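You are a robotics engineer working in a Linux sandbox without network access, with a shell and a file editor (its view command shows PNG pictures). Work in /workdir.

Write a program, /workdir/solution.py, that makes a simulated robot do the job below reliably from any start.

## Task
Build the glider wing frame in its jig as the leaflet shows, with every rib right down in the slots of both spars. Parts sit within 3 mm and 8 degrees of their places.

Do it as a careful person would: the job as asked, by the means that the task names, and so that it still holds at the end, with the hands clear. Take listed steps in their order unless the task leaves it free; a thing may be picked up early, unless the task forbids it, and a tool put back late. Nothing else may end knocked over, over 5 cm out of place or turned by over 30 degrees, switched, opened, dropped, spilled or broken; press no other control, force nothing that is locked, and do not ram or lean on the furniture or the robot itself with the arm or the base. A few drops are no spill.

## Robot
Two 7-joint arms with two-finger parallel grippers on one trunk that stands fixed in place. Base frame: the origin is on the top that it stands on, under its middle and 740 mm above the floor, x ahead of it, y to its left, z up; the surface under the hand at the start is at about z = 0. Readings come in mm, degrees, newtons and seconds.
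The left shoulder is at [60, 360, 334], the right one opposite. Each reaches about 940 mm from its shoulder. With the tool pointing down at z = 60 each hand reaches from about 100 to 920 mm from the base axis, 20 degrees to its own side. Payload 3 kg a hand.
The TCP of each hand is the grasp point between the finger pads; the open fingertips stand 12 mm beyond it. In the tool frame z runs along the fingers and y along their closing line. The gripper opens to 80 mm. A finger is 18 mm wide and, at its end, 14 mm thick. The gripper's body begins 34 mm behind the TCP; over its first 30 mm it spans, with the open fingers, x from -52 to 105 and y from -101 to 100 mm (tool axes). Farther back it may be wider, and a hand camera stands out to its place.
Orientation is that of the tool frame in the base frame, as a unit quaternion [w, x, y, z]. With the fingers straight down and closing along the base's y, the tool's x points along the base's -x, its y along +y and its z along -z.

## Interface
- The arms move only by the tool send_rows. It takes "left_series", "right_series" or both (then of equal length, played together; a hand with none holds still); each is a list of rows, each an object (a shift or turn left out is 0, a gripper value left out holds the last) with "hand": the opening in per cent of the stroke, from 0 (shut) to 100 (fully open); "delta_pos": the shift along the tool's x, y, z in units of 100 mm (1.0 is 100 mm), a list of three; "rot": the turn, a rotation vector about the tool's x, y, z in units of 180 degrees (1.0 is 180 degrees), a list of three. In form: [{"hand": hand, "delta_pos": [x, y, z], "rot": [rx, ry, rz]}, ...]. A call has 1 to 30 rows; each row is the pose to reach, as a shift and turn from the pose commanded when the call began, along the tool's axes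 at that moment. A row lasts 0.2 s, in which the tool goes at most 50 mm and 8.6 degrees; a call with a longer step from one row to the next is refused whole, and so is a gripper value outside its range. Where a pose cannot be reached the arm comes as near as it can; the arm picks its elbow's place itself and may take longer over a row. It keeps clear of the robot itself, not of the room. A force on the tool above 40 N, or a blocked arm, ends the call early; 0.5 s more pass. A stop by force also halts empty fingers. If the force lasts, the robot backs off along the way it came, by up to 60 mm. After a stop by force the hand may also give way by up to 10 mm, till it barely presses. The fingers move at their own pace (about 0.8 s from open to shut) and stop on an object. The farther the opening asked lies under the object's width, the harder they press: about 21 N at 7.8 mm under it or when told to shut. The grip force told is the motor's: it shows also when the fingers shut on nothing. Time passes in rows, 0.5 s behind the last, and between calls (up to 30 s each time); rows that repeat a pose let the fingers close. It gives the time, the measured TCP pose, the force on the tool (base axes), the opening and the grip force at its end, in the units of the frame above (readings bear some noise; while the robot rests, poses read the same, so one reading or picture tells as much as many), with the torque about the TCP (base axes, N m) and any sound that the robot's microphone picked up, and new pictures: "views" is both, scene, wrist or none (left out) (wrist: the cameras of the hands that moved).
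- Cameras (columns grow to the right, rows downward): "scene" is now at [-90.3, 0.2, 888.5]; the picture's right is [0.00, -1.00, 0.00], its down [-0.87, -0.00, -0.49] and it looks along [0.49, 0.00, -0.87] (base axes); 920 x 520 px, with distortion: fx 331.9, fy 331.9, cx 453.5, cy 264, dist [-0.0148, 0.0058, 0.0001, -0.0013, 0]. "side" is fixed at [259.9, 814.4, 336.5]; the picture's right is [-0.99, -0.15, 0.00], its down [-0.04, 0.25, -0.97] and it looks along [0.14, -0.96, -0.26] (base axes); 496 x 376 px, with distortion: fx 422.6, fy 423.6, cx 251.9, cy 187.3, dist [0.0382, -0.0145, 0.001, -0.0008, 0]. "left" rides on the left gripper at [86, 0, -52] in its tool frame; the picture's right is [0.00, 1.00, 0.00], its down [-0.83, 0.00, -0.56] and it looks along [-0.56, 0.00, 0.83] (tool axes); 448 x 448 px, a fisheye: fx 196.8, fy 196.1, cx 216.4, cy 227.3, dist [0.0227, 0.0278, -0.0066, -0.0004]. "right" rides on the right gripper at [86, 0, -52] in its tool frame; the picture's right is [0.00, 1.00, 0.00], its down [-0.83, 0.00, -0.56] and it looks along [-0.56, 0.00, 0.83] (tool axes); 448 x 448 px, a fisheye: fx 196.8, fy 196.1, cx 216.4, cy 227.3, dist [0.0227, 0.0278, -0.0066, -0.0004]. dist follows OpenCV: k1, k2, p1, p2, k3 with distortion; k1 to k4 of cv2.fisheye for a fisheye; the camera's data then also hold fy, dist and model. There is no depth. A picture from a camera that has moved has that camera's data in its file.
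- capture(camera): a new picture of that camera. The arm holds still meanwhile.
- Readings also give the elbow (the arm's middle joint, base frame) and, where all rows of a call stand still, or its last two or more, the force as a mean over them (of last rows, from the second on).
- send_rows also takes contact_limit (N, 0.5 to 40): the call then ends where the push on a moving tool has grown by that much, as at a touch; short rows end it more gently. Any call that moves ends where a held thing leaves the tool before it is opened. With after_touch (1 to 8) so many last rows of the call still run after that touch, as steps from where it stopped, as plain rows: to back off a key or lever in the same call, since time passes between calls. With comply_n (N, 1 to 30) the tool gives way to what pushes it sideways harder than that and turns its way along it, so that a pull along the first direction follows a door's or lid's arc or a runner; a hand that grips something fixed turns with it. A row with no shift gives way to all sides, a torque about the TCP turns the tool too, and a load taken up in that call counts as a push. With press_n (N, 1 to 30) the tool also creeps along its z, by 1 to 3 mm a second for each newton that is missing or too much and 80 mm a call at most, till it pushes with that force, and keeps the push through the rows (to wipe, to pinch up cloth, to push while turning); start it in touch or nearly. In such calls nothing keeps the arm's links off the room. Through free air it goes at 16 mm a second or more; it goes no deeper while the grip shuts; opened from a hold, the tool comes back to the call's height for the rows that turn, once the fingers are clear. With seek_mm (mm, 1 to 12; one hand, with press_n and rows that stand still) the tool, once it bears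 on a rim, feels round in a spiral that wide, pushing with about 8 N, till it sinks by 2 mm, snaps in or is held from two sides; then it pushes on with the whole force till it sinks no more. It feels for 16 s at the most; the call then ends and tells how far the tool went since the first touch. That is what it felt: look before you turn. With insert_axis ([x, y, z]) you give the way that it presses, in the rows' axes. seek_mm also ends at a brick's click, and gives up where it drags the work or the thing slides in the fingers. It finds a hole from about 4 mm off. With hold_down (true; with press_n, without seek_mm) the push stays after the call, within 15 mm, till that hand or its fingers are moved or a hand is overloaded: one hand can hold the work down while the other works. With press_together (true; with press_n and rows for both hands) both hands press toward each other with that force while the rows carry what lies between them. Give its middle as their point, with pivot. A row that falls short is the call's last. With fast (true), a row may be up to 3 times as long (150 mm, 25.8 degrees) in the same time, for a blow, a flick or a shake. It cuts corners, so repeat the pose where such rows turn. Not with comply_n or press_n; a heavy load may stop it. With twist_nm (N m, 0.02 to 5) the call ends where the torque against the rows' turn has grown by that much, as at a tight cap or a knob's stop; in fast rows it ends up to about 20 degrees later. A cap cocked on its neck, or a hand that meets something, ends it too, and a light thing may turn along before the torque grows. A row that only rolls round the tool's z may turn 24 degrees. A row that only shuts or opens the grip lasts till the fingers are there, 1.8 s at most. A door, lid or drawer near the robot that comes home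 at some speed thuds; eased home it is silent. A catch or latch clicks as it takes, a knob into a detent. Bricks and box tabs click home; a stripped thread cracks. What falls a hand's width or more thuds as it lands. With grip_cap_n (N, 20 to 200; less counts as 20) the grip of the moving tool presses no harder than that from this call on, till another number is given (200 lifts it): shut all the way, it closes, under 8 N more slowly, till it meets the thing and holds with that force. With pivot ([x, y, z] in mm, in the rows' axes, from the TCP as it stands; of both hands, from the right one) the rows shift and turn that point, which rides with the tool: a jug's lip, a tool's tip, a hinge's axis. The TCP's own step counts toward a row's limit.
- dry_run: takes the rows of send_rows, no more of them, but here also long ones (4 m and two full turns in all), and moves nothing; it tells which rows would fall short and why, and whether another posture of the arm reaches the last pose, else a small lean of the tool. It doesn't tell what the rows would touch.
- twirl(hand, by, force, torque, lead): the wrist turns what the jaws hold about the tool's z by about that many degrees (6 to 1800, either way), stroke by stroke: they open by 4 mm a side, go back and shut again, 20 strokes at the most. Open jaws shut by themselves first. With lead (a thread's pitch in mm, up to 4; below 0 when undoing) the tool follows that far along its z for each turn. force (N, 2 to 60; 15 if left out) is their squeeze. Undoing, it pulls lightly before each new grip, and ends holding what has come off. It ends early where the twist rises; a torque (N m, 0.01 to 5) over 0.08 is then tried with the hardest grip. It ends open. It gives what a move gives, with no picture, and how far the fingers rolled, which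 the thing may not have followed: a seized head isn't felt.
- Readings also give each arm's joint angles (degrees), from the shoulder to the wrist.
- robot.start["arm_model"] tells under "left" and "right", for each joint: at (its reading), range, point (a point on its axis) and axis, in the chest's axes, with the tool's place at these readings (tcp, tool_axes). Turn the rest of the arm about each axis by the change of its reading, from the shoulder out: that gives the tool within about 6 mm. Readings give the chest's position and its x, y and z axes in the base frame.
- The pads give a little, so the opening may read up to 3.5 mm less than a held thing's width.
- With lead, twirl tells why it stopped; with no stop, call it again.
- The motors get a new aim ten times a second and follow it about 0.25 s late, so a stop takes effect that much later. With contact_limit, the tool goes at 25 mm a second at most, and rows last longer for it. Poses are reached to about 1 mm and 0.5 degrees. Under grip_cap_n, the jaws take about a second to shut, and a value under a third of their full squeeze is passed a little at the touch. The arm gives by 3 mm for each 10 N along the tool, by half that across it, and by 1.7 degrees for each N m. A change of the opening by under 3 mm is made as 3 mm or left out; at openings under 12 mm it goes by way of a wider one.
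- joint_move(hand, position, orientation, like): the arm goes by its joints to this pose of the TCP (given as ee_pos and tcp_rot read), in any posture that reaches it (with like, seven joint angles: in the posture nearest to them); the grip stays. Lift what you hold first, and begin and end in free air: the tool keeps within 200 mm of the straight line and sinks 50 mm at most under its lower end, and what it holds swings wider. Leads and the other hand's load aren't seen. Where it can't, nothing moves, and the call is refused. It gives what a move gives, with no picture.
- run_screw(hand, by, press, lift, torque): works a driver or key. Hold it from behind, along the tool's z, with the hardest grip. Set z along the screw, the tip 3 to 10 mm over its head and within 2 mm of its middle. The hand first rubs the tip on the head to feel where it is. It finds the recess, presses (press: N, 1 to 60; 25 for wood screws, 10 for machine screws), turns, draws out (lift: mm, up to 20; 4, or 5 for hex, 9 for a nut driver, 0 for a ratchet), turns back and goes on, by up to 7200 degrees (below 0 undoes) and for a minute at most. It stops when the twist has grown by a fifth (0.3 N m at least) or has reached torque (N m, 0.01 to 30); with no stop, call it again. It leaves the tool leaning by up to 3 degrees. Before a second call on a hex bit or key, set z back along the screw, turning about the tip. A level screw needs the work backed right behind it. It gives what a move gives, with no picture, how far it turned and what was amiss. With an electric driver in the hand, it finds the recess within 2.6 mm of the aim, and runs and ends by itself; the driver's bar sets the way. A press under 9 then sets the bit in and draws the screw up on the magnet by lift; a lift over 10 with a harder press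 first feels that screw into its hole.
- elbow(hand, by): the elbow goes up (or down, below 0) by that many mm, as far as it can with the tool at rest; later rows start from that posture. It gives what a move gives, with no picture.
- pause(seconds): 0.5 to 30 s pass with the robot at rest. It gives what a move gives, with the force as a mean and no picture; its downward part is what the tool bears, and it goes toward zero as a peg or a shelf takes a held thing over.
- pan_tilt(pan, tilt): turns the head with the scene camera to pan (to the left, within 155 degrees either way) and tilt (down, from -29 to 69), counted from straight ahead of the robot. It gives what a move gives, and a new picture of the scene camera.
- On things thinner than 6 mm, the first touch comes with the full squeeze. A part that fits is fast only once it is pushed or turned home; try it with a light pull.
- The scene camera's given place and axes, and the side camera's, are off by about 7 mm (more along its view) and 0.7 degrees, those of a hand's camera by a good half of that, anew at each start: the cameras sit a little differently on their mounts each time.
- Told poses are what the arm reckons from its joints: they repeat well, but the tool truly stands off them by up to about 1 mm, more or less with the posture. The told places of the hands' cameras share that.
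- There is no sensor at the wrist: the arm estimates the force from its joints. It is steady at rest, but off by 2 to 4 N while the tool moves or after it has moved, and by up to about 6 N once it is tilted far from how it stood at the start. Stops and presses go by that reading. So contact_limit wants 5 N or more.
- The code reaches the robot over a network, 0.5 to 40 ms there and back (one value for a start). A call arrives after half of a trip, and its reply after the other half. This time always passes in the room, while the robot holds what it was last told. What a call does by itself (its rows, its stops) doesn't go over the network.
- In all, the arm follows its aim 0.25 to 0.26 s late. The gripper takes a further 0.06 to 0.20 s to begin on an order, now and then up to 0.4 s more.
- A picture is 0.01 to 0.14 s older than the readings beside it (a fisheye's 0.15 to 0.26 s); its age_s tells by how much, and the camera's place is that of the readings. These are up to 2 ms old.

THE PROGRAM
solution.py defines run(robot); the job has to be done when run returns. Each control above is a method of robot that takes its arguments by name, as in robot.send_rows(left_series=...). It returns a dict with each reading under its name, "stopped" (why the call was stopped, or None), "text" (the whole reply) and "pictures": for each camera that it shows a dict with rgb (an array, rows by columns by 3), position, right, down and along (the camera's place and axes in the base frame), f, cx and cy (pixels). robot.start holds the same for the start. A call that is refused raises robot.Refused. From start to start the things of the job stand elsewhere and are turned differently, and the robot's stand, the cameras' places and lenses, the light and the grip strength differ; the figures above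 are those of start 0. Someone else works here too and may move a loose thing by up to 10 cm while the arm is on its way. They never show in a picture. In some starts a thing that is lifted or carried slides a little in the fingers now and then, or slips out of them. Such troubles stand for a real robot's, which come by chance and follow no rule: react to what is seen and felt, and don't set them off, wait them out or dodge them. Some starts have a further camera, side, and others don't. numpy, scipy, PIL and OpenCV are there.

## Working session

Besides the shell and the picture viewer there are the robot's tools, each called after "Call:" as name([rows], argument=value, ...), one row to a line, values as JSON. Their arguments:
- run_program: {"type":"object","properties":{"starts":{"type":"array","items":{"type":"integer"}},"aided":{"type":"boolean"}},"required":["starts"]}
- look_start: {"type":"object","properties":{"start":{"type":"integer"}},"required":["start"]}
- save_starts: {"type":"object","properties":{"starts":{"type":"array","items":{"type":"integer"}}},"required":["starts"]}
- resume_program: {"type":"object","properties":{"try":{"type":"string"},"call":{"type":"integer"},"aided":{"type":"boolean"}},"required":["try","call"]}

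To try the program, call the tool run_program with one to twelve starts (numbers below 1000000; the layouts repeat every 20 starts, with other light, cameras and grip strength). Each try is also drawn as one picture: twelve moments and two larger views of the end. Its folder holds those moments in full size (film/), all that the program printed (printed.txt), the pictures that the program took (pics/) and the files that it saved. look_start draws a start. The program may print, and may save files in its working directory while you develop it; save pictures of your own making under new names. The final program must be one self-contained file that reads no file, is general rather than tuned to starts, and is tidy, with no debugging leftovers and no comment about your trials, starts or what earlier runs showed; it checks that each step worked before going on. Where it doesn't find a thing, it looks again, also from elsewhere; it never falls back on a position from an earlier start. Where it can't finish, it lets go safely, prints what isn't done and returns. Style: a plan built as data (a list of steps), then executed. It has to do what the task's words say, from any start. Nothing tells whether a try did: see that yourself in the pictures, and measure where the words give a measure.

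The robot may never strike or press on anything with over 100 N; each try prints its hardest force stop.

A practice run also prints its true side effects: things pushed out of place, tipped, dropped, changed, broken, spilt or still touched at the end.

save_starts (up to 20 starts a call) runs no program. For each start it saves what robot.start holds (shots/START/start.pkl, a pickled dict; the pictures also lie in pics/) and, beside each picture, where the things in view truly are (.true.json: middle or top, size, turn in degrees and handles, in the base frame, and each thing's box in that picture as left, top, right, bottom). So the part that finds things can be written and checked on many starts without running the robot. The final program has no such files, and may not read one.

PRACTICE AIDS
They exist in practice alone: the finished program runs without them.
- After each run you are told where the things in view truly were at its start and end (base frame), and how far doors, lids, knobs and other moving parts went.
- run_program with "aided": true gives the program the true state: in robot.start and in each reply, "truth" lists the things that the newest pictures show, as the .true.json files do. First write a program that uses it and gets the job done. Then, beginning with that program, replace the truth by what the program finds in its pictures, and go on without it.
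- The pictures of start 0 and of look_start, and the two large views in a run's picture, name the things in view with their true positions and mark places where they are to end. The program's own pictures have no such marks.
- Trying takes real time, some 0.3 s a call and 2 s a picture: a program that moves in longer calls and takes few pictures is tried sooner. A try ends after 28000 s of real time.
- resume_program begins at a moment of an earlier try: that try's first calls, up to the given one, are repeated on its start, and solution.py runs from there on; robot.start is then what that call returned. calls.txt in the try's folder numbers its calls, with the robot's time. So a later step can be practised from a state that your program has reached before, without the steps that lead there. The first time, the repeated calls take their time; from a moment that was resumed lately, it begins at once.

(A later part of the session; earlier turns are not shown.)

View /workdir/all.png

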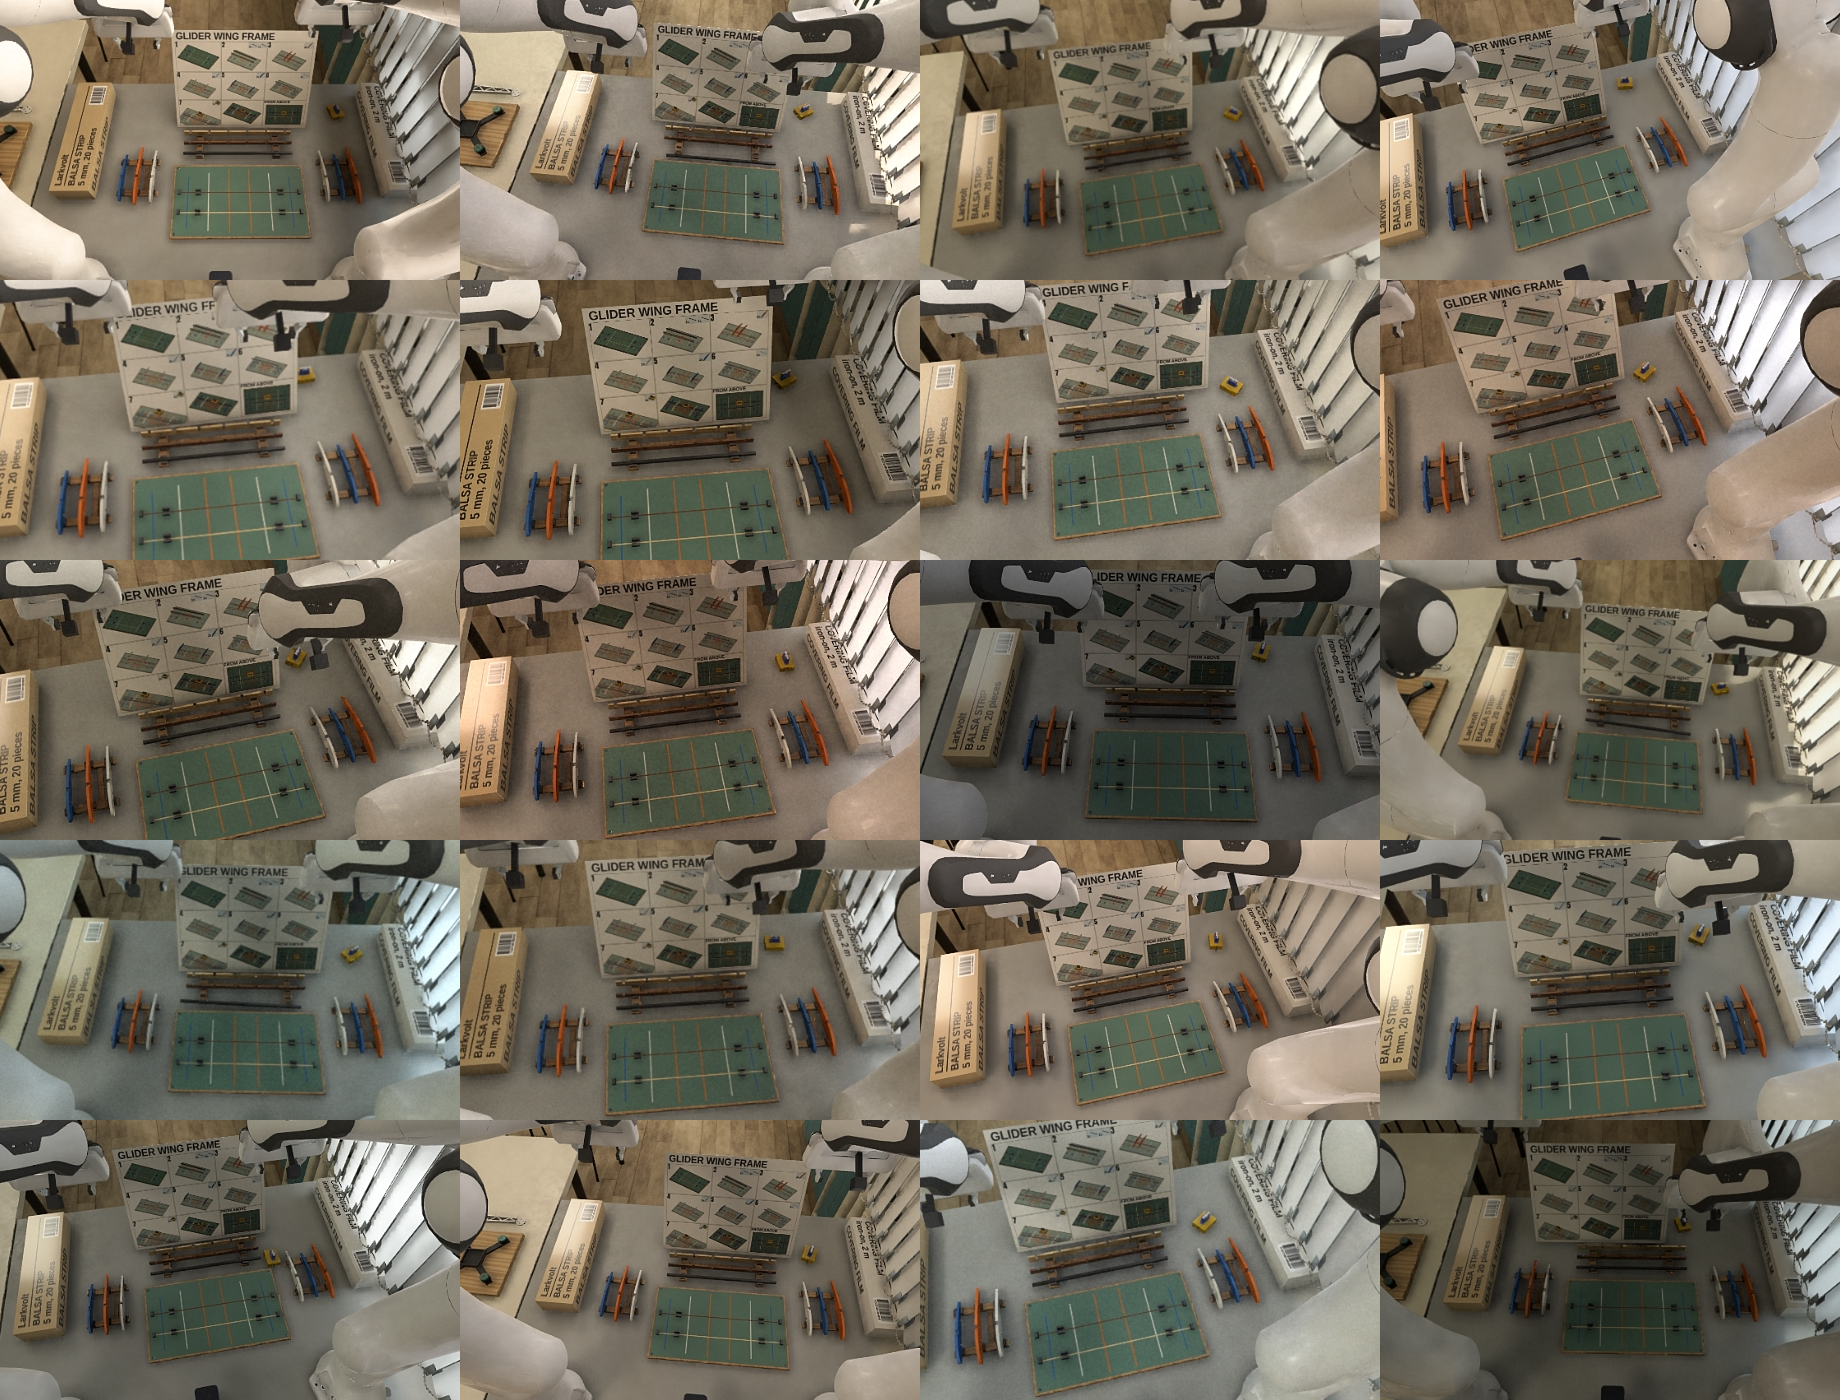

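View /workdir/z.png

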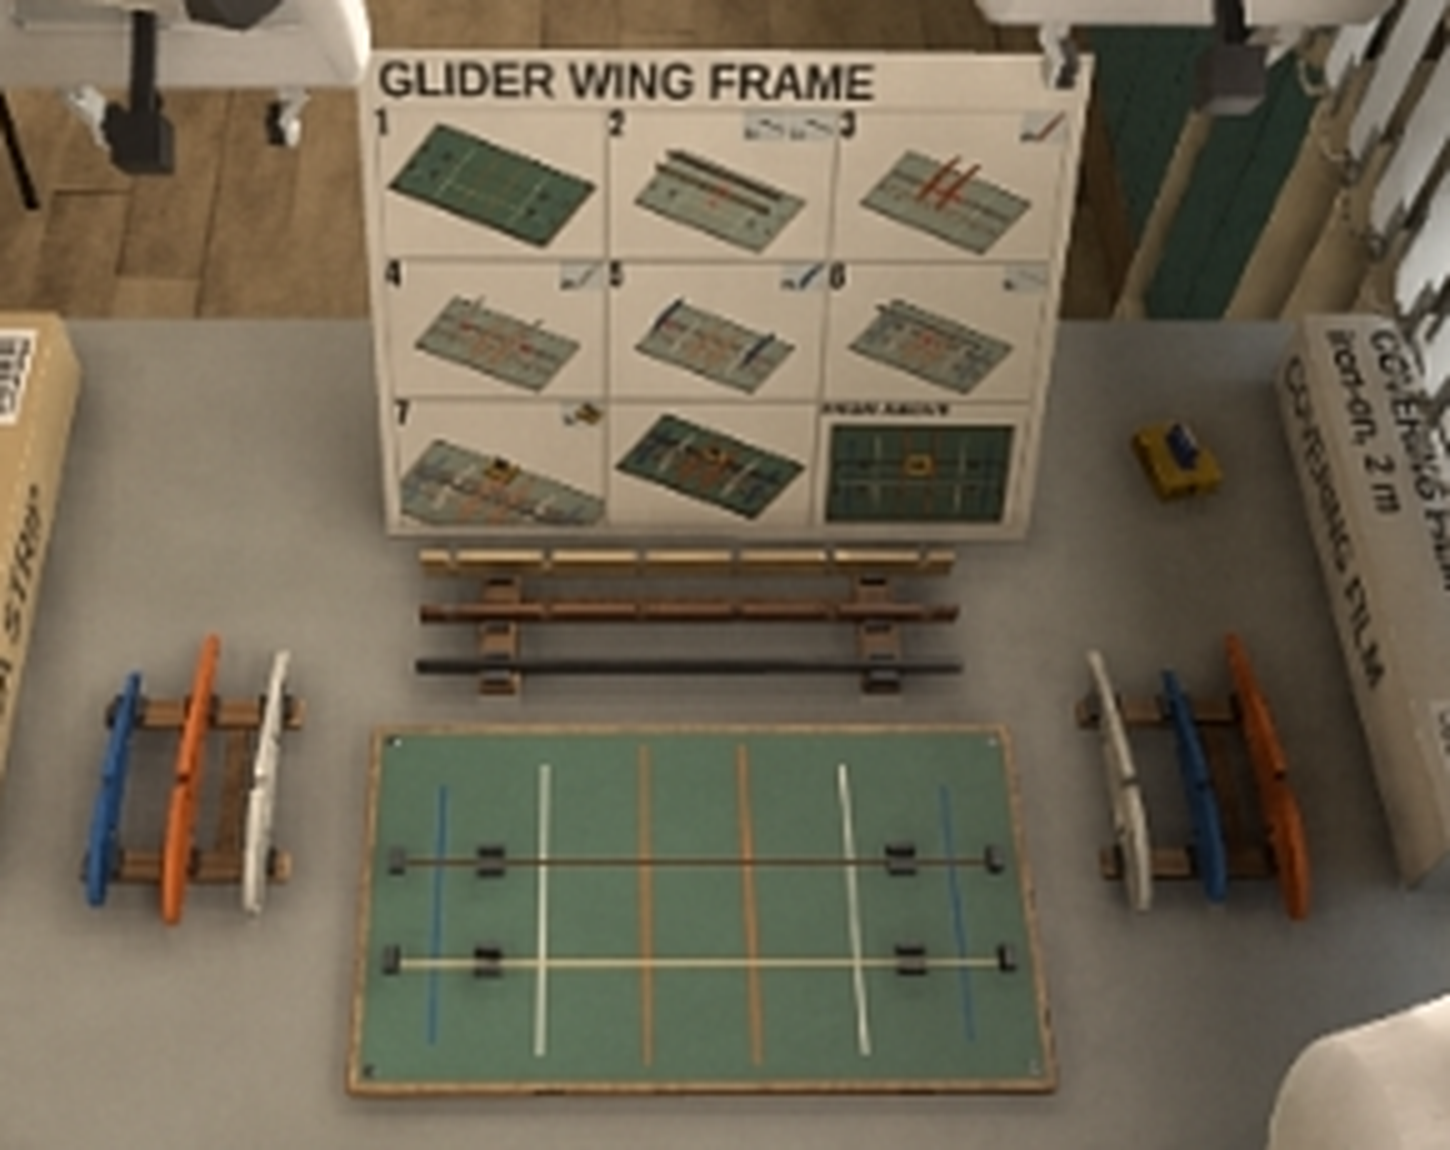

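```bash
cd /workdir; python3 -c "
import json,pickle
for i in range(20):
    s=pickle.load(open(f'shots/{i}/start.pkl','rb'))
    t={}
    for c in s['pictures']:
      for th in json.load(open(f'shots/{i}/pics/000_{c}.true.json'))['things']: t[(th['name'],tuple(th['centre']))]=th
    o=[]
    for th in t.values():
        if th['name'] in('main spar','carbon tube','servo saddle','leaflet'): o.append((th['name'][:6],th['centre'],th['yaw']))
    print(i,o,[ (th['centre'][1],th['size'][1],th['yaw']) for th in t.values() if th['name']=='wing rib'][::2],len(t), s['left_ee_pos'],s['right_ee_pos'])
"; python3 -c "import cv2,scipy,numpy;print(cv2.__version__,scipy.__version__,numpy.__version__)"; python3 -c "import matplotlib; print(matplotlib.__version__)"; python3 -c "import mujoco"
```

```text
0 [('main s', [521.0, -55.0, 20.0], -90.0), ('carbon', [449.0, -55.0, 14.0], -90.0), ('servo ', [614.0, -390.0, 20.0], -166.0), ('leafle', [649.0, -71.0, 133.0], -90.0)] [(290.0, 160.0, -90.0), (200.0, 180.0, -90.0), (-355.0, 160.0, -90.0)] 13 [643.0, 221.8, 267.8] [616.7, -281.6, 329.9]
1 [('main s', [521.0, -55.0, 20.0], -90.0), ('carbon', [430.0, -68.0, 4.0], -90.0), ('servo ', [642.0, -339.0, 20.0], 123.0), ('leafle', [650.0, -47.0, 133.0], -91.0)] [(290.0, 160.0, -90.0), (200.0, 180.0, -90.0), (-355.0, 160.0, -90.0)] 13 [555.8, 256.6, 255.0] [525.4, -194.8, 266.2]
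2 [('main s', [521.0, -105.0, 20.0], -90.0), ('carbon', [449.0, -105.0, 14.0], -90.0), ('servo ', [582.0, -460.0, 20.0], -132.0), ('leafle', [644.0, -97.0, 133.0], -91.0)] [(240.0, 160.0, -90.0), (150.0, 180.0, -90.0), (-405.0, 160.0, -90.0)] 13 [598.4, 164.0, 339.0] [557.0, -291.2, 302.3]
3 [('main s', [521.0, -55.0, 20.0], -90.0), ('carbon', [449.0, -55.0, 14.0], -90.0), ('servo ', [651.0, -336.0, 20.0], 78.0), ('leafle', [644.0, -28.0, 133.0], -92.0)] [(290.0, 160.0, -90.0), (200.0, 180.0, -90.0), (-355.0, 160.0, -90.0)] 13 [513.2, 185.1, 295.6] [636.5, -277.8, 263.2]
4 [('main s', [521.0, -55.0, 20.0], -90.0), ('carbon', [449.0, -55.0, 14.0], -90.0), ('servo ', [674.0, -320.0, 20.0], 94.0), ('leafle', [645.0, -64.0, 133.0], -88.0)] [(290.0, 160.0, -90.0), (200.0, 180.0, -90.0), (-355.0, 160.0, -90.0)] 12 [597.5, 185.5, 294.8] [512.3, -167.7, 324.5]
5 [('main s', [521.0, -55.0, 20.0], -90.0), ('carbon', [449.0, -55.0, 14.0], -90.0), ('servo ', [674.0, -343.0, 20.0], -62.0), ('leafle', [642.0, -67.0, 133.0], -89.0)] [(290.0, 160.0, -90.0), (200.0, 180.0, -90.0), (-355.0, 160.0, -90.0)] 13 [545.8, 261.3, 293.7] [651.8, -230.9, 305.6]
6 [('main s', [521.0, -55.0, 20.0], -90.0), ('carbon', [449.0, -55.0, 14.0], -90.0), ('servo ', [548.0, -368.0, 20.0], 46.0), ('leafle', [652.0, -93.0, 133.0], -91.0)] [(290.0, 160.0, -90.0), (200.0, 180.0, -90.0), (-355.0, 160.0, -90.0)] 12 [542.8, 187.2, 279.5] [558.1, -188.0, 317.2]
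7 [('main s', [521.0, -55.0, 20.0], -90.0), ('carbon', [449.0, -55.0, 14.0], -90.0), ('servo ', [548.0, -330.0, 20.0], 124.0), ('leafle', [639.0, -59.0, 133.0], -89.0)] [(290.0, 160.0, -90.0), (200.0, 180.0, -90.0), (-355.0, 160.0, -90.0)] 13 [578.5, 273.5, 294.4] [510.9, -235.4, 319.0]
8 [('main s', [521.0, -105.0, 20.0], -90.0), ('carbon', [449.0, -105.0, 14.0], -90.0), ('servo ', [624.0, -374.0, 20.0], -41.0), ('leafle', [637.0, -94.0, 133.0], -91.0)] [(240.0, 160.0, -90.0), (150.0, 180.0, -90.0), (-405.0, 160.0, -90.0)] 13 [628.2, 140.4, 256.9] [439.0, -279.2, 267.3]
9 [('main s', [521.0, -55.0, 20.0], -90.0), ('carbon', [449.0, -55.0, 14.0], -90.0), ('servo ', [610.0, -389.0, 20.0], -179.0), ('leafle', [647.0, -55.0, 133.0], -90.0)] [(290.0, 160.0, -90.0), (200.0, 180.0, -90.0), (-355.0, 160.0, -90.0)] 13 [538.6, 175.1, 319.3] [606.1, -261.0, 275.7]
10 [('main s', [521.0, -55.0, 20.0], -90.0), ('carbon', [449.0, -55.0, 14.0], -90.0), ('servo ', [674.0, -317.0, 20.0], 159.0), ('leafle', [641.0, -30.0, 133.0], -90.0)] [(290.0, 160.0, -90.0), (200.0, 180.0, -90.0), (-355.0, 160.0, -90.0)] 13 [522.1, 198.4, 254.0] [522.5, -195.9, 273.9]
11 [('main s', [521.0, -55.0, 20.0], -90.0), ('carbon', [441.0, -55.0, 14.0], -94.0), ('servo ', [626.0, -336.0, 20.0], -71.0), ('leafle', [651.0, -62.0, 133.0], -90.0)] [(290.0, 160.0, -90.0), (200.0, 180.0, -90.0), (-355.0, 160.0, -90.0)] 13 [655.3, 236.1, 263.6] [497.3, -255.1, 290.7]
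12 [('main s', [521.0, -55.0, 20.0], -90.0), ('carbon', [432.0, -42.0, 10.0], -91.0), ('servo ', [617.0, -383.0, 20.0], 124.0), ('leafle', [642.0, -68.0, 133.0], -90.0)] [(290.0, 160.0, -90.0), (200.0, 180.0, -90.0), (-355.0, 160.0, -90.0)] 13 [637.1, 213.6, 246.5] [539.2, -254.1, 305.4]
13 [('main s', [521.0, -55.0, 20.0], -90.0), ('carbon', [449.0, -55.0, 14.0], -90.0), ('servo ', [632.0, -327.0, 20.0], 85.0), ('leafle', [647.0, -55.0, 133.0], -90.0)] [(290.0, 160.0, -90.0), (200.0, 180.0, -90.0), (-355.0, 160.0, -90.0)] 13 [581.1, 240.6, 336.9] [574.4, -208.1, 243.2]
14 [('main s', [521.0, -105.0, 20.0], -90.0), ('carbon', [449.0, -105.0, 14.0], -90.0), ('servo ', [611.0, -416.0, 20.0], -13.0), ('leafle', [647.0, -105.0, 133.0], -90.0)] [(240.0, 160.0, -90.0), (150.0, 180.0, -90.0), (-405.0, 160.0, -90.0)] 13 [552.7, 89.3, 281.4] [485.2, -318.9, 326.2]
15 [('main s', [521.0, -55.0, 20.0], -90.0), ('carbon', [449.0, -55.0, 14.0], -90.0), ('servo ', [640.0, -330.0, 20.0], 147.0), ('leafle', [647.0, -55.0, 133.0], -90.0)] [(290.0, 160.0, -90.0), (200.0, 180.0, -90.0), (-355.0, 160.0, -90.0)] 13 [496.2, 201.7, 342.6] [494.7, -261.4, 250.5]
16 [('main s', [521.0, -55.0, 20.0], -90.0), ('carbon', [449.0, -55.0, 14.0], -90.0), ('servo ', [446.0, -261.0, 20.0], 1.0), ('leafle', [647.0, -55.0, 133.0], -90.0)] [(290.0, 160.0, -90.0), (200.0, 180.0, -90.0), (-355.0, 160.0, -90.0)] 13 [509.5, 236.3, 317.6] [531.5, -261.2, 294.5]
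17 [('main s', [521.0, -55.0, 20.0], -90.0), ('carbon', [449.0, -55.0, 14.0], -90.0), ('servo ', [569.0, -339.0, 20.0], -18.0), ('leafle', [651.0, -70.0, 133.0], -91.0)] [(290.0, 160.0, -90.0), (200.0, 180.0, -90.0), (-355.0, 160.0, -90.0)] 13 [588.9, 283.6, 343.0] [562.2, -308.7, 334.7]
18 [('main s', [521.0, -55.0, 20.0], -90.0), ('carbon', [449.0, -55.0, 14.0], -90.0), ('servo ', [538.0, -351.0, 20.0], -55.0), ('leafle', [651.0, -70.0, 133.0], -91.0)] [(290.0, 160.0, -90.0), (200.0, 180.0, -90.0), (-355.0, 160.0, -90.0)] 13 [522.0, 217.7, 258.2] [584.4, -311.8, 296.3]
19 [('main s', [521.0, -55.0, 20.0], -90.0), ('carbon', [449.0, -55.0, 14.0], -90.0), ('servo ', [625.0, -228.0, 20.0], 13.0), ('leafle', [647.0, 44.0, 133.0], -90.0)] [(290.0, 160.0, -90.0), (200.0, 180.0, -90.0), (-355.0, 160.0, -90.0)] 13 [638.8, 280.5, 335.9] [474.1, -216.2, 239.6]
4.12.0 1.16.1 2.3.5Traceback (most recent call last):
  File "<string>", line 1, in <module>
    import matplotlib; print(matplotlib.__version__)
    ^^^^^^^^^^^^^^^^^
ModuleNotFoundError: No module named 'matplotlib'
```

Call:
look_start(start=1)

```text
t: 0.0
left_ee_pos: [555.8, 256.6, 255.0]
left_tcp_rot: [0.0, 0.0, 1.0, 0.0]
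left_force: [0.0, 0.0, 0.0]
left_wrist_torque: [0.0, 0.0, 0.0]
left_finger_gap: 79.9
left_gripper_force: 0.0
left_joint angles: [7.1, -1.4, 4.6, 132.5, 0.2, 49.0, 11.7]
left_elbow: [133.1, 344.0, 652.1]
right_ee_pos: [525.4, -194.8, 266.2]
right_tcp_rot: [0.001, 0.001, 1.0, 0.0]
right_force: [0.0, 0.0, 0.0]
right_wrist_torque: [0.0, 0.0, 0.0]
right_finger_gap: 79.9
right_gripper_force: 0.0
right_joint angles: [12.2, -4.5, 7.3, 134.3, 0.7, 50.1, 19.1]
right_elbow: [112.9, -338.0, 656.1]
chest position: [-0.0, 0.0, 334.0]
chest axes: [[1.0, -0.0004, 0.0], [0.0004, 1.0, 0.0], [0.0, 0.0, 1.0]]
head pan, tilt: [5.3, 61.3]
pictures: runs/002_start1/pics/000_scene.png, runs/002_start1/pics/000_right.png, runs/002_start1/pics/000_left.png, runs/002_start1/pics/000_side.png
```

```bash
cd /workdir; ls -R runs; python3 -c "
from PIL import Image
Image.open('runs/002_start1/pics/000_scene.png').crop((300,100,680,380)).resize((1520,1120),Image.LANCZOS).save('z.png')
"; cat shots/11/pics/000_scene.true.json | python3 -c "
import json,sys
print([t for t in json.load(sys.stdin)['things'] if 'tube' in t['name']])"; cat shots/12/pics/000_scene.true.json | python3 -c "
import json,sys
print([t for t in json.load(sys.stdin)['things'] if 'tube' in t['name']])"
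```

```text
runs:
002_start1

runs/002_start1:
pics

runs/002_start1/pics:
000_left.json
000_left.png
000_right.json
000_right.png
000_scene.json
000_scene.png
000_side.json
000_side.png
[{'name': 'carbon tube', 'centre': [441.0, -55.0, 14.0], 'size': [340.0, 8.0, 8.0], 'yaw': -94.0, 'tilt': 0, 'foot_top_z': [10.0, 18.0], 'box': [435, 257, 541, 276]}]
[{'name': 'carbon tube', 'centre': [432.0, -42.0, 10.0], 'size': [340.0, 8.0, 8.0], 'yaw': -91.0, 'tilt': 2, 'foot_top_z': [0.0, 21.0], 'box': [410, 259, 532, 269]}]
```

View /workdir/z.png

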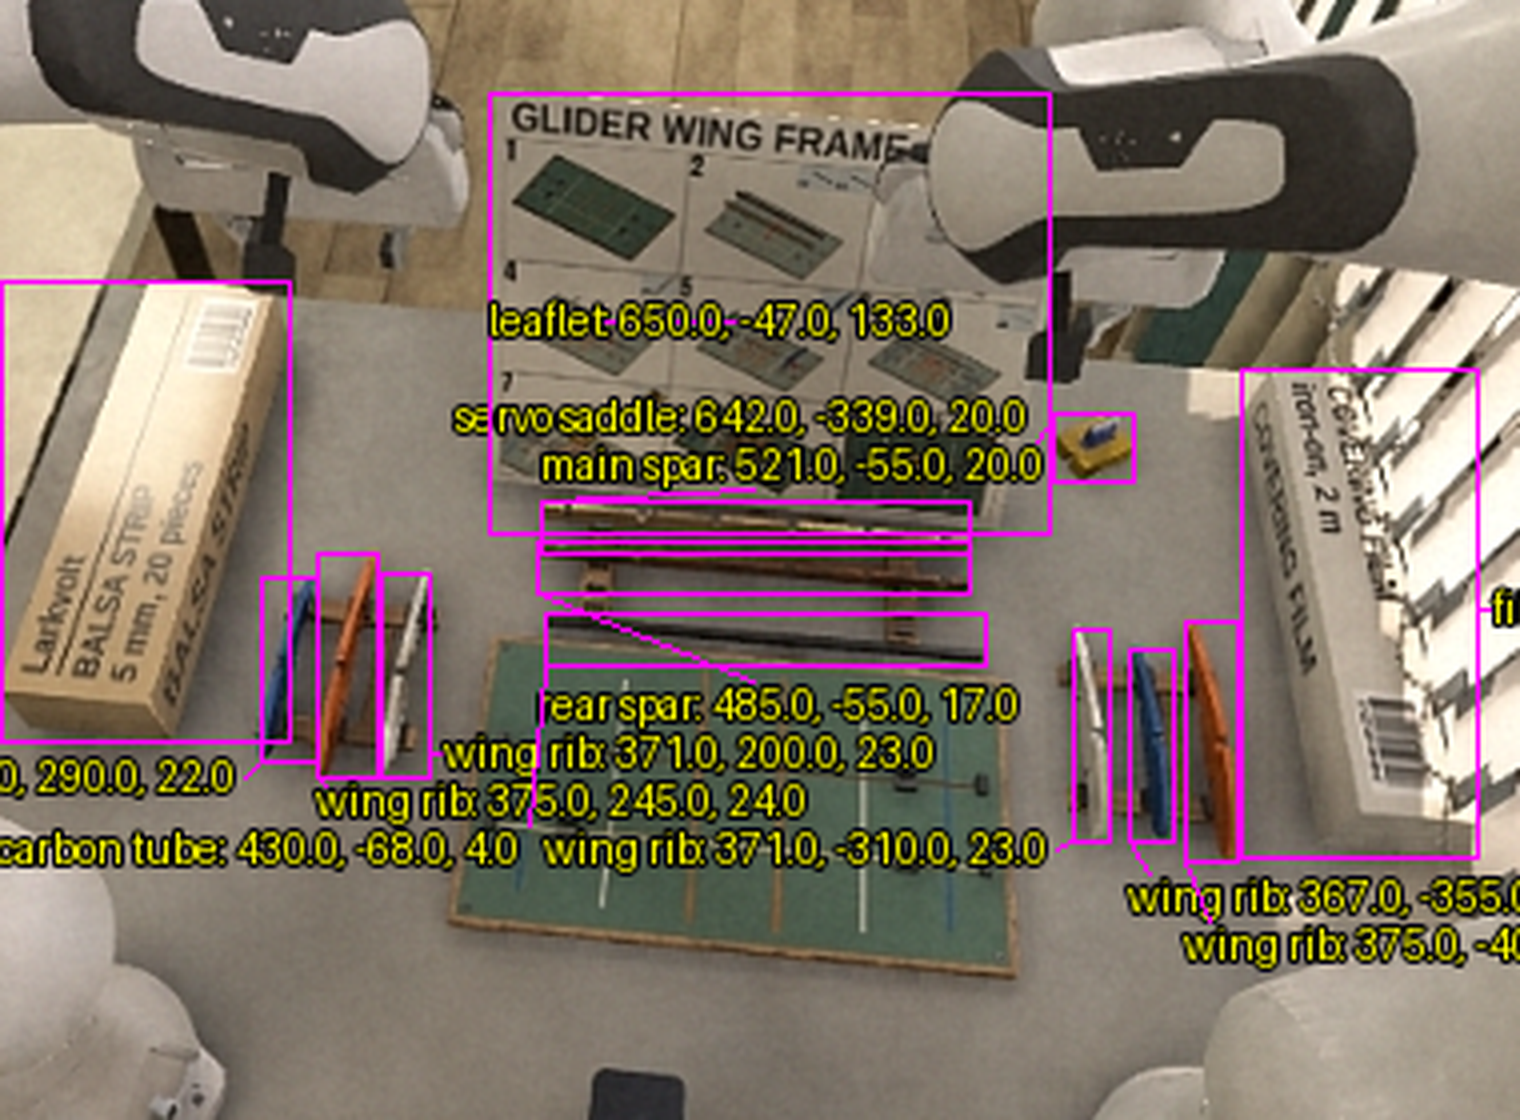

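```bash
mkdir -p /workdir/dev; cd /workdir; cat > dev/lib0.py <<'EOF'
import numpy as np, cv2, pickle
from scipy.spatial.transform import Rotation as Rot

DOWN = np.array([[-1., 0, 0], [0, 1, 0], [0, 0, -1]])
def rot(axis, deg):
    return Rot.from_euler(axis, deg, degrees=True).as_matrix()
def quat_R(q):
    return Rot.from_quat([q[1], q[2], q[3], q[0]]).as_matrix()

def project(cam, P):
    P = np.asarray(P, float)
    d = P - np.asarray(cam['position'])
    x, y, z = d @ np.asarray(cam['right']), d @ np.asarray(cam['down']), d @ np.asarray(cam['along'])
    k = cam['dist']
    if cam['model'] == 'fisheye':
        r = np.hypot(x, y) + 1e-9
        t = np.arctan2(r, z); t2 = t * t
        s = t * (1 + t2 * (k[0] + t2 * (k[1] + t2 * (k[2] + t2 * k[3])))) / r
        u, v = x * s, y * s
    else:
        x, y = x / z, y / z
        r2 = x * x + y * y
        s = 1 + r2 * (k[0] + r2 * (k[1] + r2 * k[4]))
        u = x * s + 2 * k[2] * x * y + k[3] * (r2 + 2 * x * x)
        v = y * s + k[2] * (r2 + 2 * y * y) + 2 * k[3] * x * y
    return np.stack([cam['cx'] + cam['f'] * u, cam['cy'] + cam['fy'] * v], -1)

def ray(cam, uv):
    uv = np.asarray(uv, float)
    u, v = (uv[..., 0] - cam['cx']) / cam['f'], (uv[..., 1] - cam['cy']) / cam['fy']
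    k = cam['dist']
    if cam['model'] == 'fisheye':
        r = np.hypot(u, v) + 1e-12; t = r.copy()
        for _ in range(12):
            t2 = t * t
            t = r / (1 + t2 * (k[0] + t2 * (k[1] + t2 * (k[2] + t2 * k[3]))))
        x, y, z = u / r * np.sin(t), v / r * np.sin(t), np.cos(t)
    else:
        x, y = u.copy(), v.copy()
        for _ in range(12):
            r2 = x * x + y * y
            s = 1 + r2 * (k[0] + r2 * (k[1] + r2 * k[4]))
            x, y = (u - 2 * k[2] * x * y - k[3] * (r2 + 2 * x * x)) / s, (v - k[2] * (r2 + 2 * y * y) - 2 * k[3] * x * y) / s
        z = np.ones_like(x)
    d = x[..., None] * np.asarray(cam['right']) + y[..., None] * np.asarray(cam['down']) + z[..., None] * np.asarray(cam['along'])
    return d / np.linalg.norm(d, axis=-1, keepdims=True)

def hit(cam, uv, axis, val):
    d = ray(cam, uv); p = np.asarray(cam['position'])
    return p + d * ((val - p[axis]) / d[..., axis])[..., None]

def ortho(cam, o, eu, ev, w, h, s):
    u, v = np.meshgrid(np.arange(int(w * s)) / s, np.arange(int(h * s)) / s)
    P = np.asarray(o, float) + u[..., None] * np.asarray(eu, float) + v[..., None] * np.asarray(ev, float)
    m = project(cam, P).astype(np.float32)
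    return cv2.remap(cam['rgb'], m[..., 0], m[..., 1], cv2.INTER_CUBIC)

def tri(obs):
    A = np.zeros((3, 3)); b = np.zeros(3)
    for cam, uv in obs:
        d = ray(cam, np.array(uv, float)); M = np.eye(3) - np.outer(d, d)
        A += M; b += M @ np.asarray(cam['position'])
    return np.linalg.solve(A, b)

class Arm:
    def __init__(s, robot, side):
        s.robot, s.side = robot, side
        s.read(robot.start); s.p, s.R = s.mp.copy(), s.mR.copy()
    def read(s, r):
        s.mp = np.array(r[s.side + '_ee_pos'], float); s.mR = quat_R(r[s.side + '_tcp_rot'])
        s.force = np.array(r[s.side + '_force']); s.gap = r[s.side + '_finger_gap']; s.last = r
    def move(s, p=None, R=None, hand=None, step=40., ang=8., hold=0, verbose=True, **kw):
        p = s.p if p is None else np.array(p, float); R = s.R if R is None else R
        while True:
            d = s.R.T @ (p - s.p); rv = Rot.from_matrix(s.R.T @ R).as_rotvec()
            n = max(1, int(np.ceil(max(np.linalg.norm(d) / step, np.degrees(np.linalg.norm(rv)) / ang))))
            fr = [(i + 1) / n for i in range(n)] + [1.] * hold
            part = fr[:30]
            rows = [dict(delta_pos=list(d * f / 100), rot=list(rv * f / np.pi), **({} if hand is None else {'hand': hand / 0.8})) for f in part]
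            r = s.robot.send_rows(**{s.side + '_series': rows}, **kw)
            s.read(r)
            s.p = s.p + s.R @ d * part[-1]; s.R = s.R @ Rot.from_rotvec(rv * part[-1]).as_matrix()
            if verbose:
                print(s.side, 't', r['t'], 'cmd', s.p.round(1), 'err', (s.mp - s.p).round(2), np.degrees(Rot.from_matrix(s.mR @ s.R.T).as_rotvec()).round(2), 'F', s.force, 'gap', s.gap, r['stopped'] or '')
            if r['stopped']:
                s.p, s.R = s.mp.copy(), s.mR.copy()
                return r
            if len(fr) <= 30: return r
    def snap(s):
        r = s.robot.capture(camera=s.side); s.read(r)
        c = r['pictures'][s.side]; c['tcp'] = s.mp.copy(); c['R'] = s.mR.copy()
        return c
    def cam_to(s, c, R, **kw):
        return s.move(np.array(c, float) - R @ np.array([86., 0, -52]), R, **kw)
EOF
cat > dev/t1.py <<'EOF'
import sys; sys.path.insert(0,'/workdir/dev')
from lib0 import *
from PIL import Image
s=pickle.load(open('/workdir/shots/0/start.pkl','rb'))
c=s['pictures']['side']
im=cv2.resize(c['rgb'],None,fx=3,fy=3,interpolation=cv2.INTER_CUBIC)
for y in(139,-281):
  for P in [(552.5,y,0),(745.5,y,265),(745.5,y,0)]:
    u=project(c,P)*3+1; cv2.circle(im,tuple(u.astype(int)),4,(255,0,0),-1)
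Image.fromarray(im).save('/workdir/z.png')
EOF
python3 dev/t1.py
```

```text
(no output)
```

View /workdir/z.png

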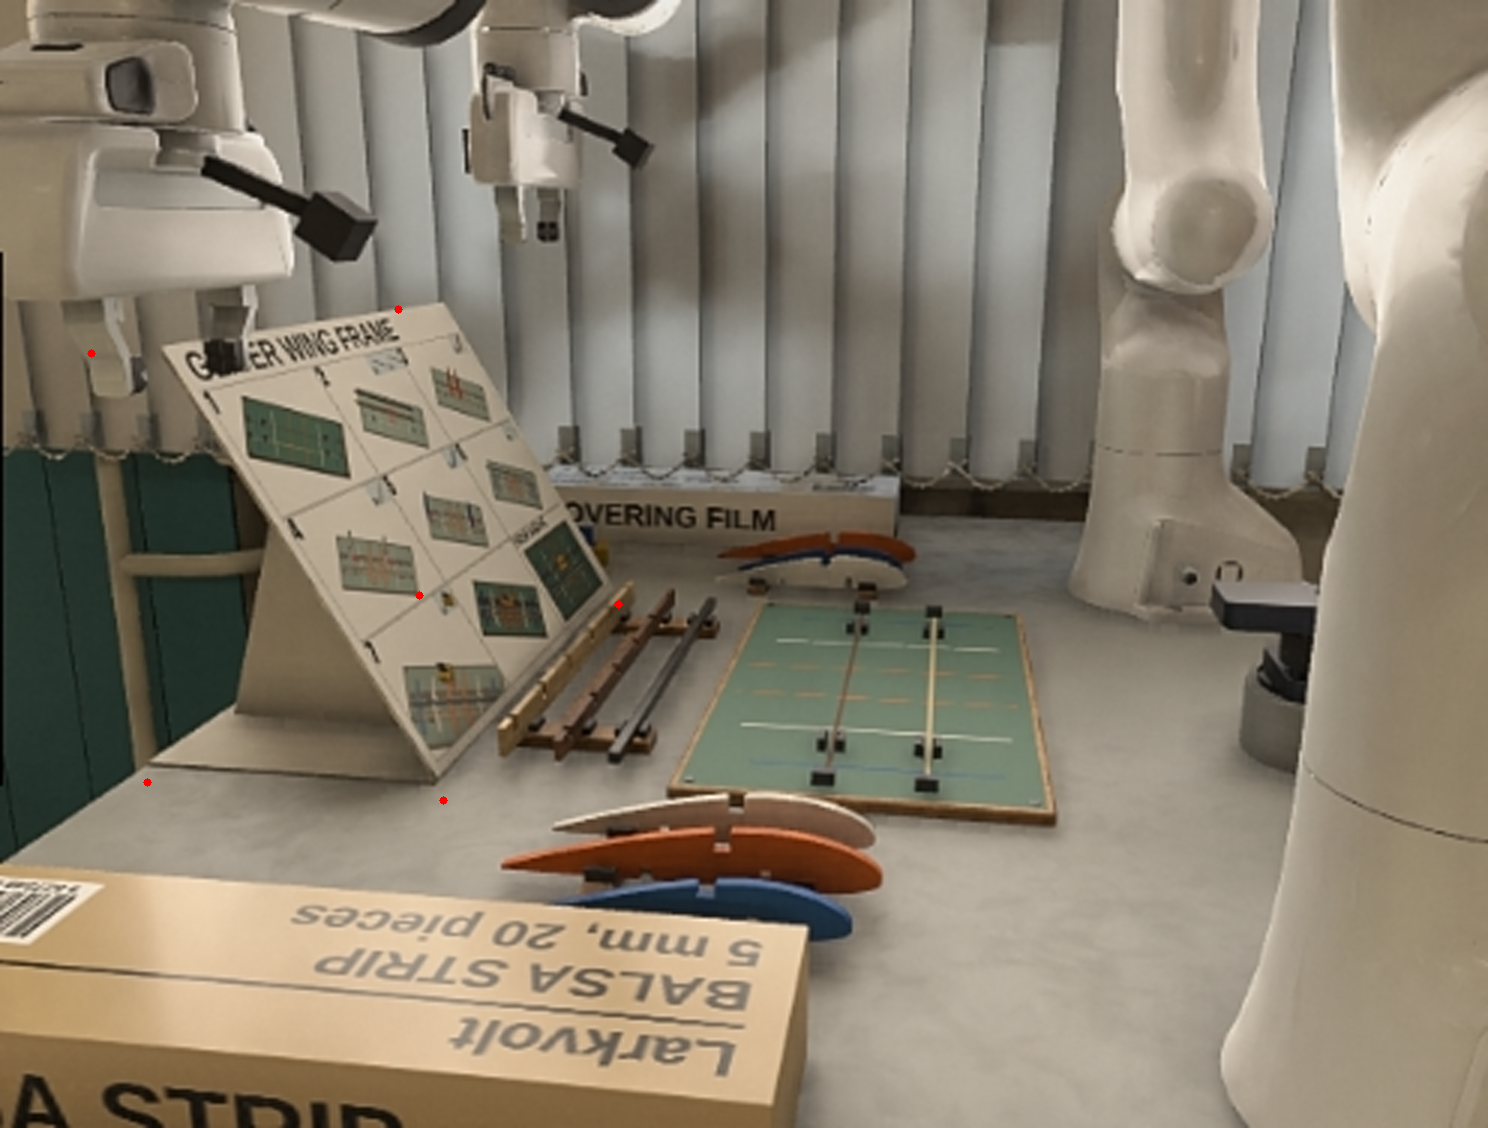

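```bash
cd /workdir; cat dev/lib0.py > solution.py; cat >> solution.py <<'EOF'

def run(robot):
    L, Rr = Arm(robot, 'left'), Arm(robot, 'right')
    pics = {}
    Rr.move([450, -480, 300])
    L.move([480, 200, 300])
    R = rot('y', -26) @ DOWN
    n = np.array([-0.866, 0, 0.5])
    for i, z in enumerate((205, 125, 45)):
        for j, y in enumerate((65, -71, -207)):
            L.cam_to(np.array([554 + 0.577 * z, y, z]) + 128 * n, R)
            pics[f'leaf{i}{j}'] = L.snap()
    L.move([450, -55, 200], DOWN)
    # top views: camera looking straight down
    Rd = rot('y', 34) @ DOWN
    for name, c in dict(jigL=(310, 60, 150), jigM=(310, -55, 150), jigR=(310, -170, 150), rackL=(440, 60, 160), rackR=(440, -170, 160), ribL=(360, 245, 170)).items():
        L.cam_to(c, Rd); pics[name] = L.snap()
    L.move([450, 300, 250], DOWN)
    Rr.cam_to((360, -355, 170), Rd); pics['ribR'] = Rr.snap()
    Rr.move([500, -390, 200], DOWN)
    Rr.move([590, -390, 90], DOWN); pics['sad0'] = Rr.snap()
    Rr.move([540, -400, 50], DOWN); pics['sad1'] = Rr.snap()
    Rr.move([540, -400, 150], DOWN)
    print(Rr.last['text'])
    pickle.dump(pics, open('pics.pkl', 'wb'))
EOF
```

```text
(no output)
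```

Call:
run_program(starts=[0])

```text
start 0: the program crashed; ended at 7 s after 4 calls; force stops 1, the hardest at 57 N; side effects: blind2 slat13 is still touched; picture: runs/003_start0/film.png
truly, at the start (base frame, mm): main spar middle [521.0, -55.0, 20.0], turned -90.0 degrees; rear spar middle [485.0, -55.0, 17.0], turned -90.0 degrees; wing rib middle [367.0, 290.0, 22.0], turned -90.0 degrees; wing rib middle [375.0, 245.0, 24.0], turned -90.0 degrees; wing rib middle [371.0, 200.0, 23.0], turned -90.0 degrees; wing rib middle [371.0, -310.0, 23.0], turned -90.0 degrees; wing rib middle [367.0, -355.0, 22.0], turned -90.0 degrees; wing rib middle [375.0, -400.0, 24.0], turned -90.0 degrees; carbon tube middle [449.0, -55.0, 14.0], turned -90.0 degrees; servo saddle middle [614.0, -390.0, 20.0], turned -166.0 degrees; leaflet middle [649.0, -71.0, 133.0], turned -90.0 degrees; balsa carton middle [500.0, 420.0, 30.0], turned 0.0 degrees; film carton middle [500.0, -530.0, 30.0], turned 180.0 degrees
truly, at the end (base frame, mm): main spar middle [521.0, -55.0, 20.0], turned -90.0 degrees; rear spar middle [485.0, -55.0, 17.0], turned -90.0 degrees; wing rib middle [367.0, 290.0, 22.0], turned -90.0 degrees; wing rib middle [375.0, 245.0, 24.0], turned -90.0 degrees; wing rib middle [371.0, 200.0, 23.0], turned -90.0 degrees; wing rib middle [371.0, -310.0, 23.0], turned -90.0 degrees; wing rib middle [367.0, -355.0, 22.0], turned -90.0 degrees; wing rib middle [375.0, -400.0, 24.0], turned -90.0 degrees; carbon tube middle [449.0, -55.0, 14.0], turned -90.0 degrees; servo saddle middle [614.0, -390.0, 20.0], turned -166.0 degrees; leaflet middle [649.0, -71.0, 133.0], turned -90.0 degrees; film carton middle [500.0, -530.0, 30.0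], turned 180.0 degrees
right t 1.9 cmd [ 450. -480.  300.] err [35.8 45.3  5.8] [ 0.11 -0.23  0.57] F [ 0.5  2.3 -2. ] gap 80.1 stopped in row 7 (right hand): the force on the tool passed its limit at 57 N (the readings are from after the stop); the commanded pose is now the measured one
left t 4.2 cmd [480. 200. 300.] err [ 0.1 -0.1 -0.4] [0.   0.   0.11] F [ 1.6  0.1 -0.6] gap 80.1 
left t 6.7 cmd [661.5  65.  260. ] err [-0.03  0.7  -0.16] [-0.05 -0.02  0.22] F [-0.4 -1.1  0.6] gap 80.1 
Traceback (most recent call last):
  File "solution.py", line 106, in run
    pics[f'leaf{i}{j}'] = L.snap()
                          ~~~~~~^^
  File "solution.py", line 90, in snap
    r = s.robot.capture(camera=s.side); s.read(r)
                                        ~~~~~~^^^
  File "solution.py", line 70, in read
    s.mp = np.array(r[s.side + '_ee_pos'], float); s.mR = quat_R(r[s.side + '_tcp_rot'])
                    ~^^^^^^^^^^^^^^^^^^^^
KeyError: 'left_ee_pos'
```

```bash
cd /workdir; sed -i 's/r = s.robot.capture(camera=s.side); s.read(r)/r = s.robot.capture(camera=s.side)/' dev/lib0.py solution.py; sed -i 's/Rr.move(\[450, -480, 300\])/Rr.move([400, -400, 300])/; s/Rr.move(\[540, -400, 50\]/Rr.move([545, -380, 55]/; s/Rr.move(\[540, -400, 150\]/Rr.move([540, -380, 150]/; s/Rr.move(\[590, -390, 90\]/Rr.move([590, -390, 90]/' solution.py; sed -i 's/enumerate((65, -71, -207))/enumerate((65, -71, -170))/' solution.py; cat runs/003_start0/calls.txt; ls runs/003_start0 runs/003_start0/*/
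```

```text
1 1.9 s send_rows
2 4.2 s send_rows
3 6.7 s send_rows
4 6.7 s capture
runs/003_start0:
calls.txt
film
film.png
pics
printed.txt
solution.py

runs/003_start0/film/:
00_0s.png
01_0s.png
02_0s.png
03_7s.png
04_7s.png
05_7s.png
06_7s.png
07_7s.png
08_7s.png
09_7s.png
10_7s.png
11_7s.png

runs/003_start0/pics/:
000_left.json
000_left.png
000_right.json
000_right.png
000_scene.json
000_scene.png
000_side.json
000_side.png
005_left.json
005_left.png
```

Call:
run_program(starts=[0])

```text
start 0: the program ran to its end; ended at 39 s after 42 calls; force stops 0; side effects: none; picture: runs/004_start0/film.png
truly, at the start (base frame, mm): main spar middle [521.0, -55.0, 20.0], turned -90.0 degrees; rear spar middle [485.0, -55.0, 17.0], turned -90.0 degrees; wing rib middle [367.0, 290.0, 22.0], turned -90.0 degrees; wing rib middle [375.0, 245.0, 24.0], turned -90.0 degrees; wing rib middle [371.0, 200.0, 23.0], turned -90.0 degrees; wing rib middle [371.0, -310.0, 23.0], turned -90.0 degrees; wing rib middle [367.0, -355.0, 22.0], turned -90.0 degrees; wing rib middle [375.0, -400.0, 24.0], turned -90.0 degrees; carbon tube middle [449.0, -55.0, 14.0], turned -90.0 degrees; servo saddle middle [614.0, -390.0, 20.0], turned -166.0 degrees; leaflet middle [649.0, -71.0, 133.0], turned -90.0 degrees; balsa carton middle [500.0, 420.0, 30.0], turned 0.0 degrees; film carton middle [500.0, -530.0, 30.0], turned 180.0 degrees
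truly, at the end (base frame, mm): main spar middle [521.0, -55.0, 20.0], turned -90.0 degrees; rear spar middle [485.0, -55.0, 17.0], turned -90.0 degrees; wing rib middle [367.0, 290.0, 22.0], turned -90.0 degrees; wing rib middle [375.0, 245.0, 24.0], turned -90.0 degrees; wing rib middle [371.0, 200.0, 23.0], turned -90.0 degrees; wing rib middle [371.0, -310.0, 23.0], turned -90.0 degrees; wing rib middle [367.0, -355.0, 22.0], turned -90.0 degrees; wing rib middle [375.0, -400.0, 24.0], turned -90.0 degrees; carbon tube middle [449.0, -55.0, 14.0], turned -90.0 degrees; servo saddle middle [614.0, -390.0, 20.0], turned -166.0 degrees; film carton middle [500.0, -530.0, 30.0], turned 180.0 degrees; balsa carton middle [500.0, 420.0, 30.0], turned 0.0 degrees; leaflet middle [649.0, -71.0, 133.0], turned -90.0 degrees; clip-in motor middle [376.0, 666.0, 35.0], turned -90.0 degrees; clip-in motor middle [525.0, 666.0, 35.0], turned -90.0 degrees
.05] F [-0.3  0.  -0.2] gap 80.1 
left t 16.4 cmd [569.2  65.  100. ] err [0.09 0.6  0.24] [-0.2  -0.13 -0.16] F [ 0.  -0.7  0.1] gap 80.1 
left t 17.8 cmd [569.2 -71.  100. ] err [0.69 0.2  0.04] [0.11 0.12 0.03] F [-1.   1.5  0.1] gap 80.1 
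left t 18.9 cmd [ 569.2 -170.   100. ] err [0.19 0.7  0.74] [ 0.22 -0.02  0.05] F [-1.5 -0.4 -0.3] gap 80.1 
left t 20.5 cmd [450. -55. 200.] err [0.4 0.4 0. ] [-0.11 -0.11  0.  ] F [0.6 1.6 0.8] gap 80.1 
left t 22.2 cmd [352.2  60.   58.8] err [0.18 0.6  0.  ] [-0.29 -0.03 -0.15] F [ 0.5 -0.3  0.8] gap 80.1 
left t 23.4 cmd [352.2 -55.   58.8] err [ 0.58 -0.5   0.2 ] [ 0.04 -0.03 -0.25] F [0.8 2.1 0.1] gap 80.1 
left t 24.6 cmd [ 352.2 -170.    58.8] err [ 0.38 -0.3   0.4 ] [-0.03 -0.06 -0.11] F [-1.   1.5  1.4] gap 80.1 
left t 26.6 cmd [482.2  60.   68.8] err [0.48 1.   0.8 ] [-0.25 -0.03 -0.04] F [ 0.1 -0.3  0.4] gap 80.1 
left t 28.4 cmd [ 482.2 -170.    68.8] err [ 0.38  0.1  -0.7 ] [ 0.22 -0.03 -0.07] F [ 1.1  2.9 -0.1] gap 80.1 
left t 31.2 cmd [402.2 245.   78.8] err [0.08 0.9  0.7 ] [-0.11 -0.06  0.03] F [ 0.   0.4 -0.8] gap 80.1 
left t 32.9 cmd [450. 300. 250.] err [-0.1  0.2  1.2] [0.23 0.   0.  ] F [-0.5  0.3 -1.1] gap 80.1 
right t 34.6 cmd [ 402.2 -355.    78.8] err [ 0.38  0.7  -0.1 ] [-0.03  0.3  -0.11] F [-0.2 -0.1 -0.3] gap 80.1 
right t 36.1 cmd [ 500. -390.  200.] err [ 0.2 -0.3  0.4] [0.23 0.11 0.11] F [-0.6 -0.4  0.6] gap 80.1 
right t 37.4 cmd [ 590. -390.   90.] err [0.  0.  0.3] [0.23 0.34 0.11] F [-0.7 -0.2  0.4] gap 80.1 
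right t 38.3 cmd [ 545. -380.   55.] err [0.3 0.2 0.1] [0.23 0.   0.11] F [ 1.  -0.3  0.3] gap 80.1 
right t 39.5 cmd [ 540. -380.  150.] err [-0.1 -0.3  0.1] [0.23 0.   0.11] F [ 0.3 -1.1 -0.1] gap 80.1 
t: 39.5
left_ee_pos: [450.0, 299.9, 250.8]
left_tcp_rot: [-0.001, 0.0, 1.0, 0.002]
left_force: [-0.2, 1.0, -0.2]
left_wrist_torque: [-0.11, -0.08, 0.08]
left_finger_gap: 80.1
left_gripper_force: 0.1
left_joint angles: [-5.8, -20.6, 14.9, 152.8, 6.8, 47.4, 3.6]
left_elbow: [26.1, 335.1, 658.0]
right_ee_pos: [539.9, -380.3, 150.1]
right_tcp_rot: [0.0, -0.001, 1.0, 0.002]
right_force: [0.3, -1.1, -0.1]
right_wrist_torque: [0.22, 0.14, -0.08]
right_finger_gap: 80.1
right_gripper_force: 0.0
right_joint angles: [0.6, 6.6, -3.0, 141.2, 1.0, 32.2, -3.3]
right_elbow: [178.1, -363.0, 638.1]
right joints allow a turn about the tool's z of: [120.0, -210.0]
chest position: [-0.2, 0.1, 334.1]
chest axes: [[1.0, 0.0, 0.0], [0.0, 1.0, 0.0], [0.0, 0.0, 1.0]]
head pan, tilt: [0.2, 60.8]
```

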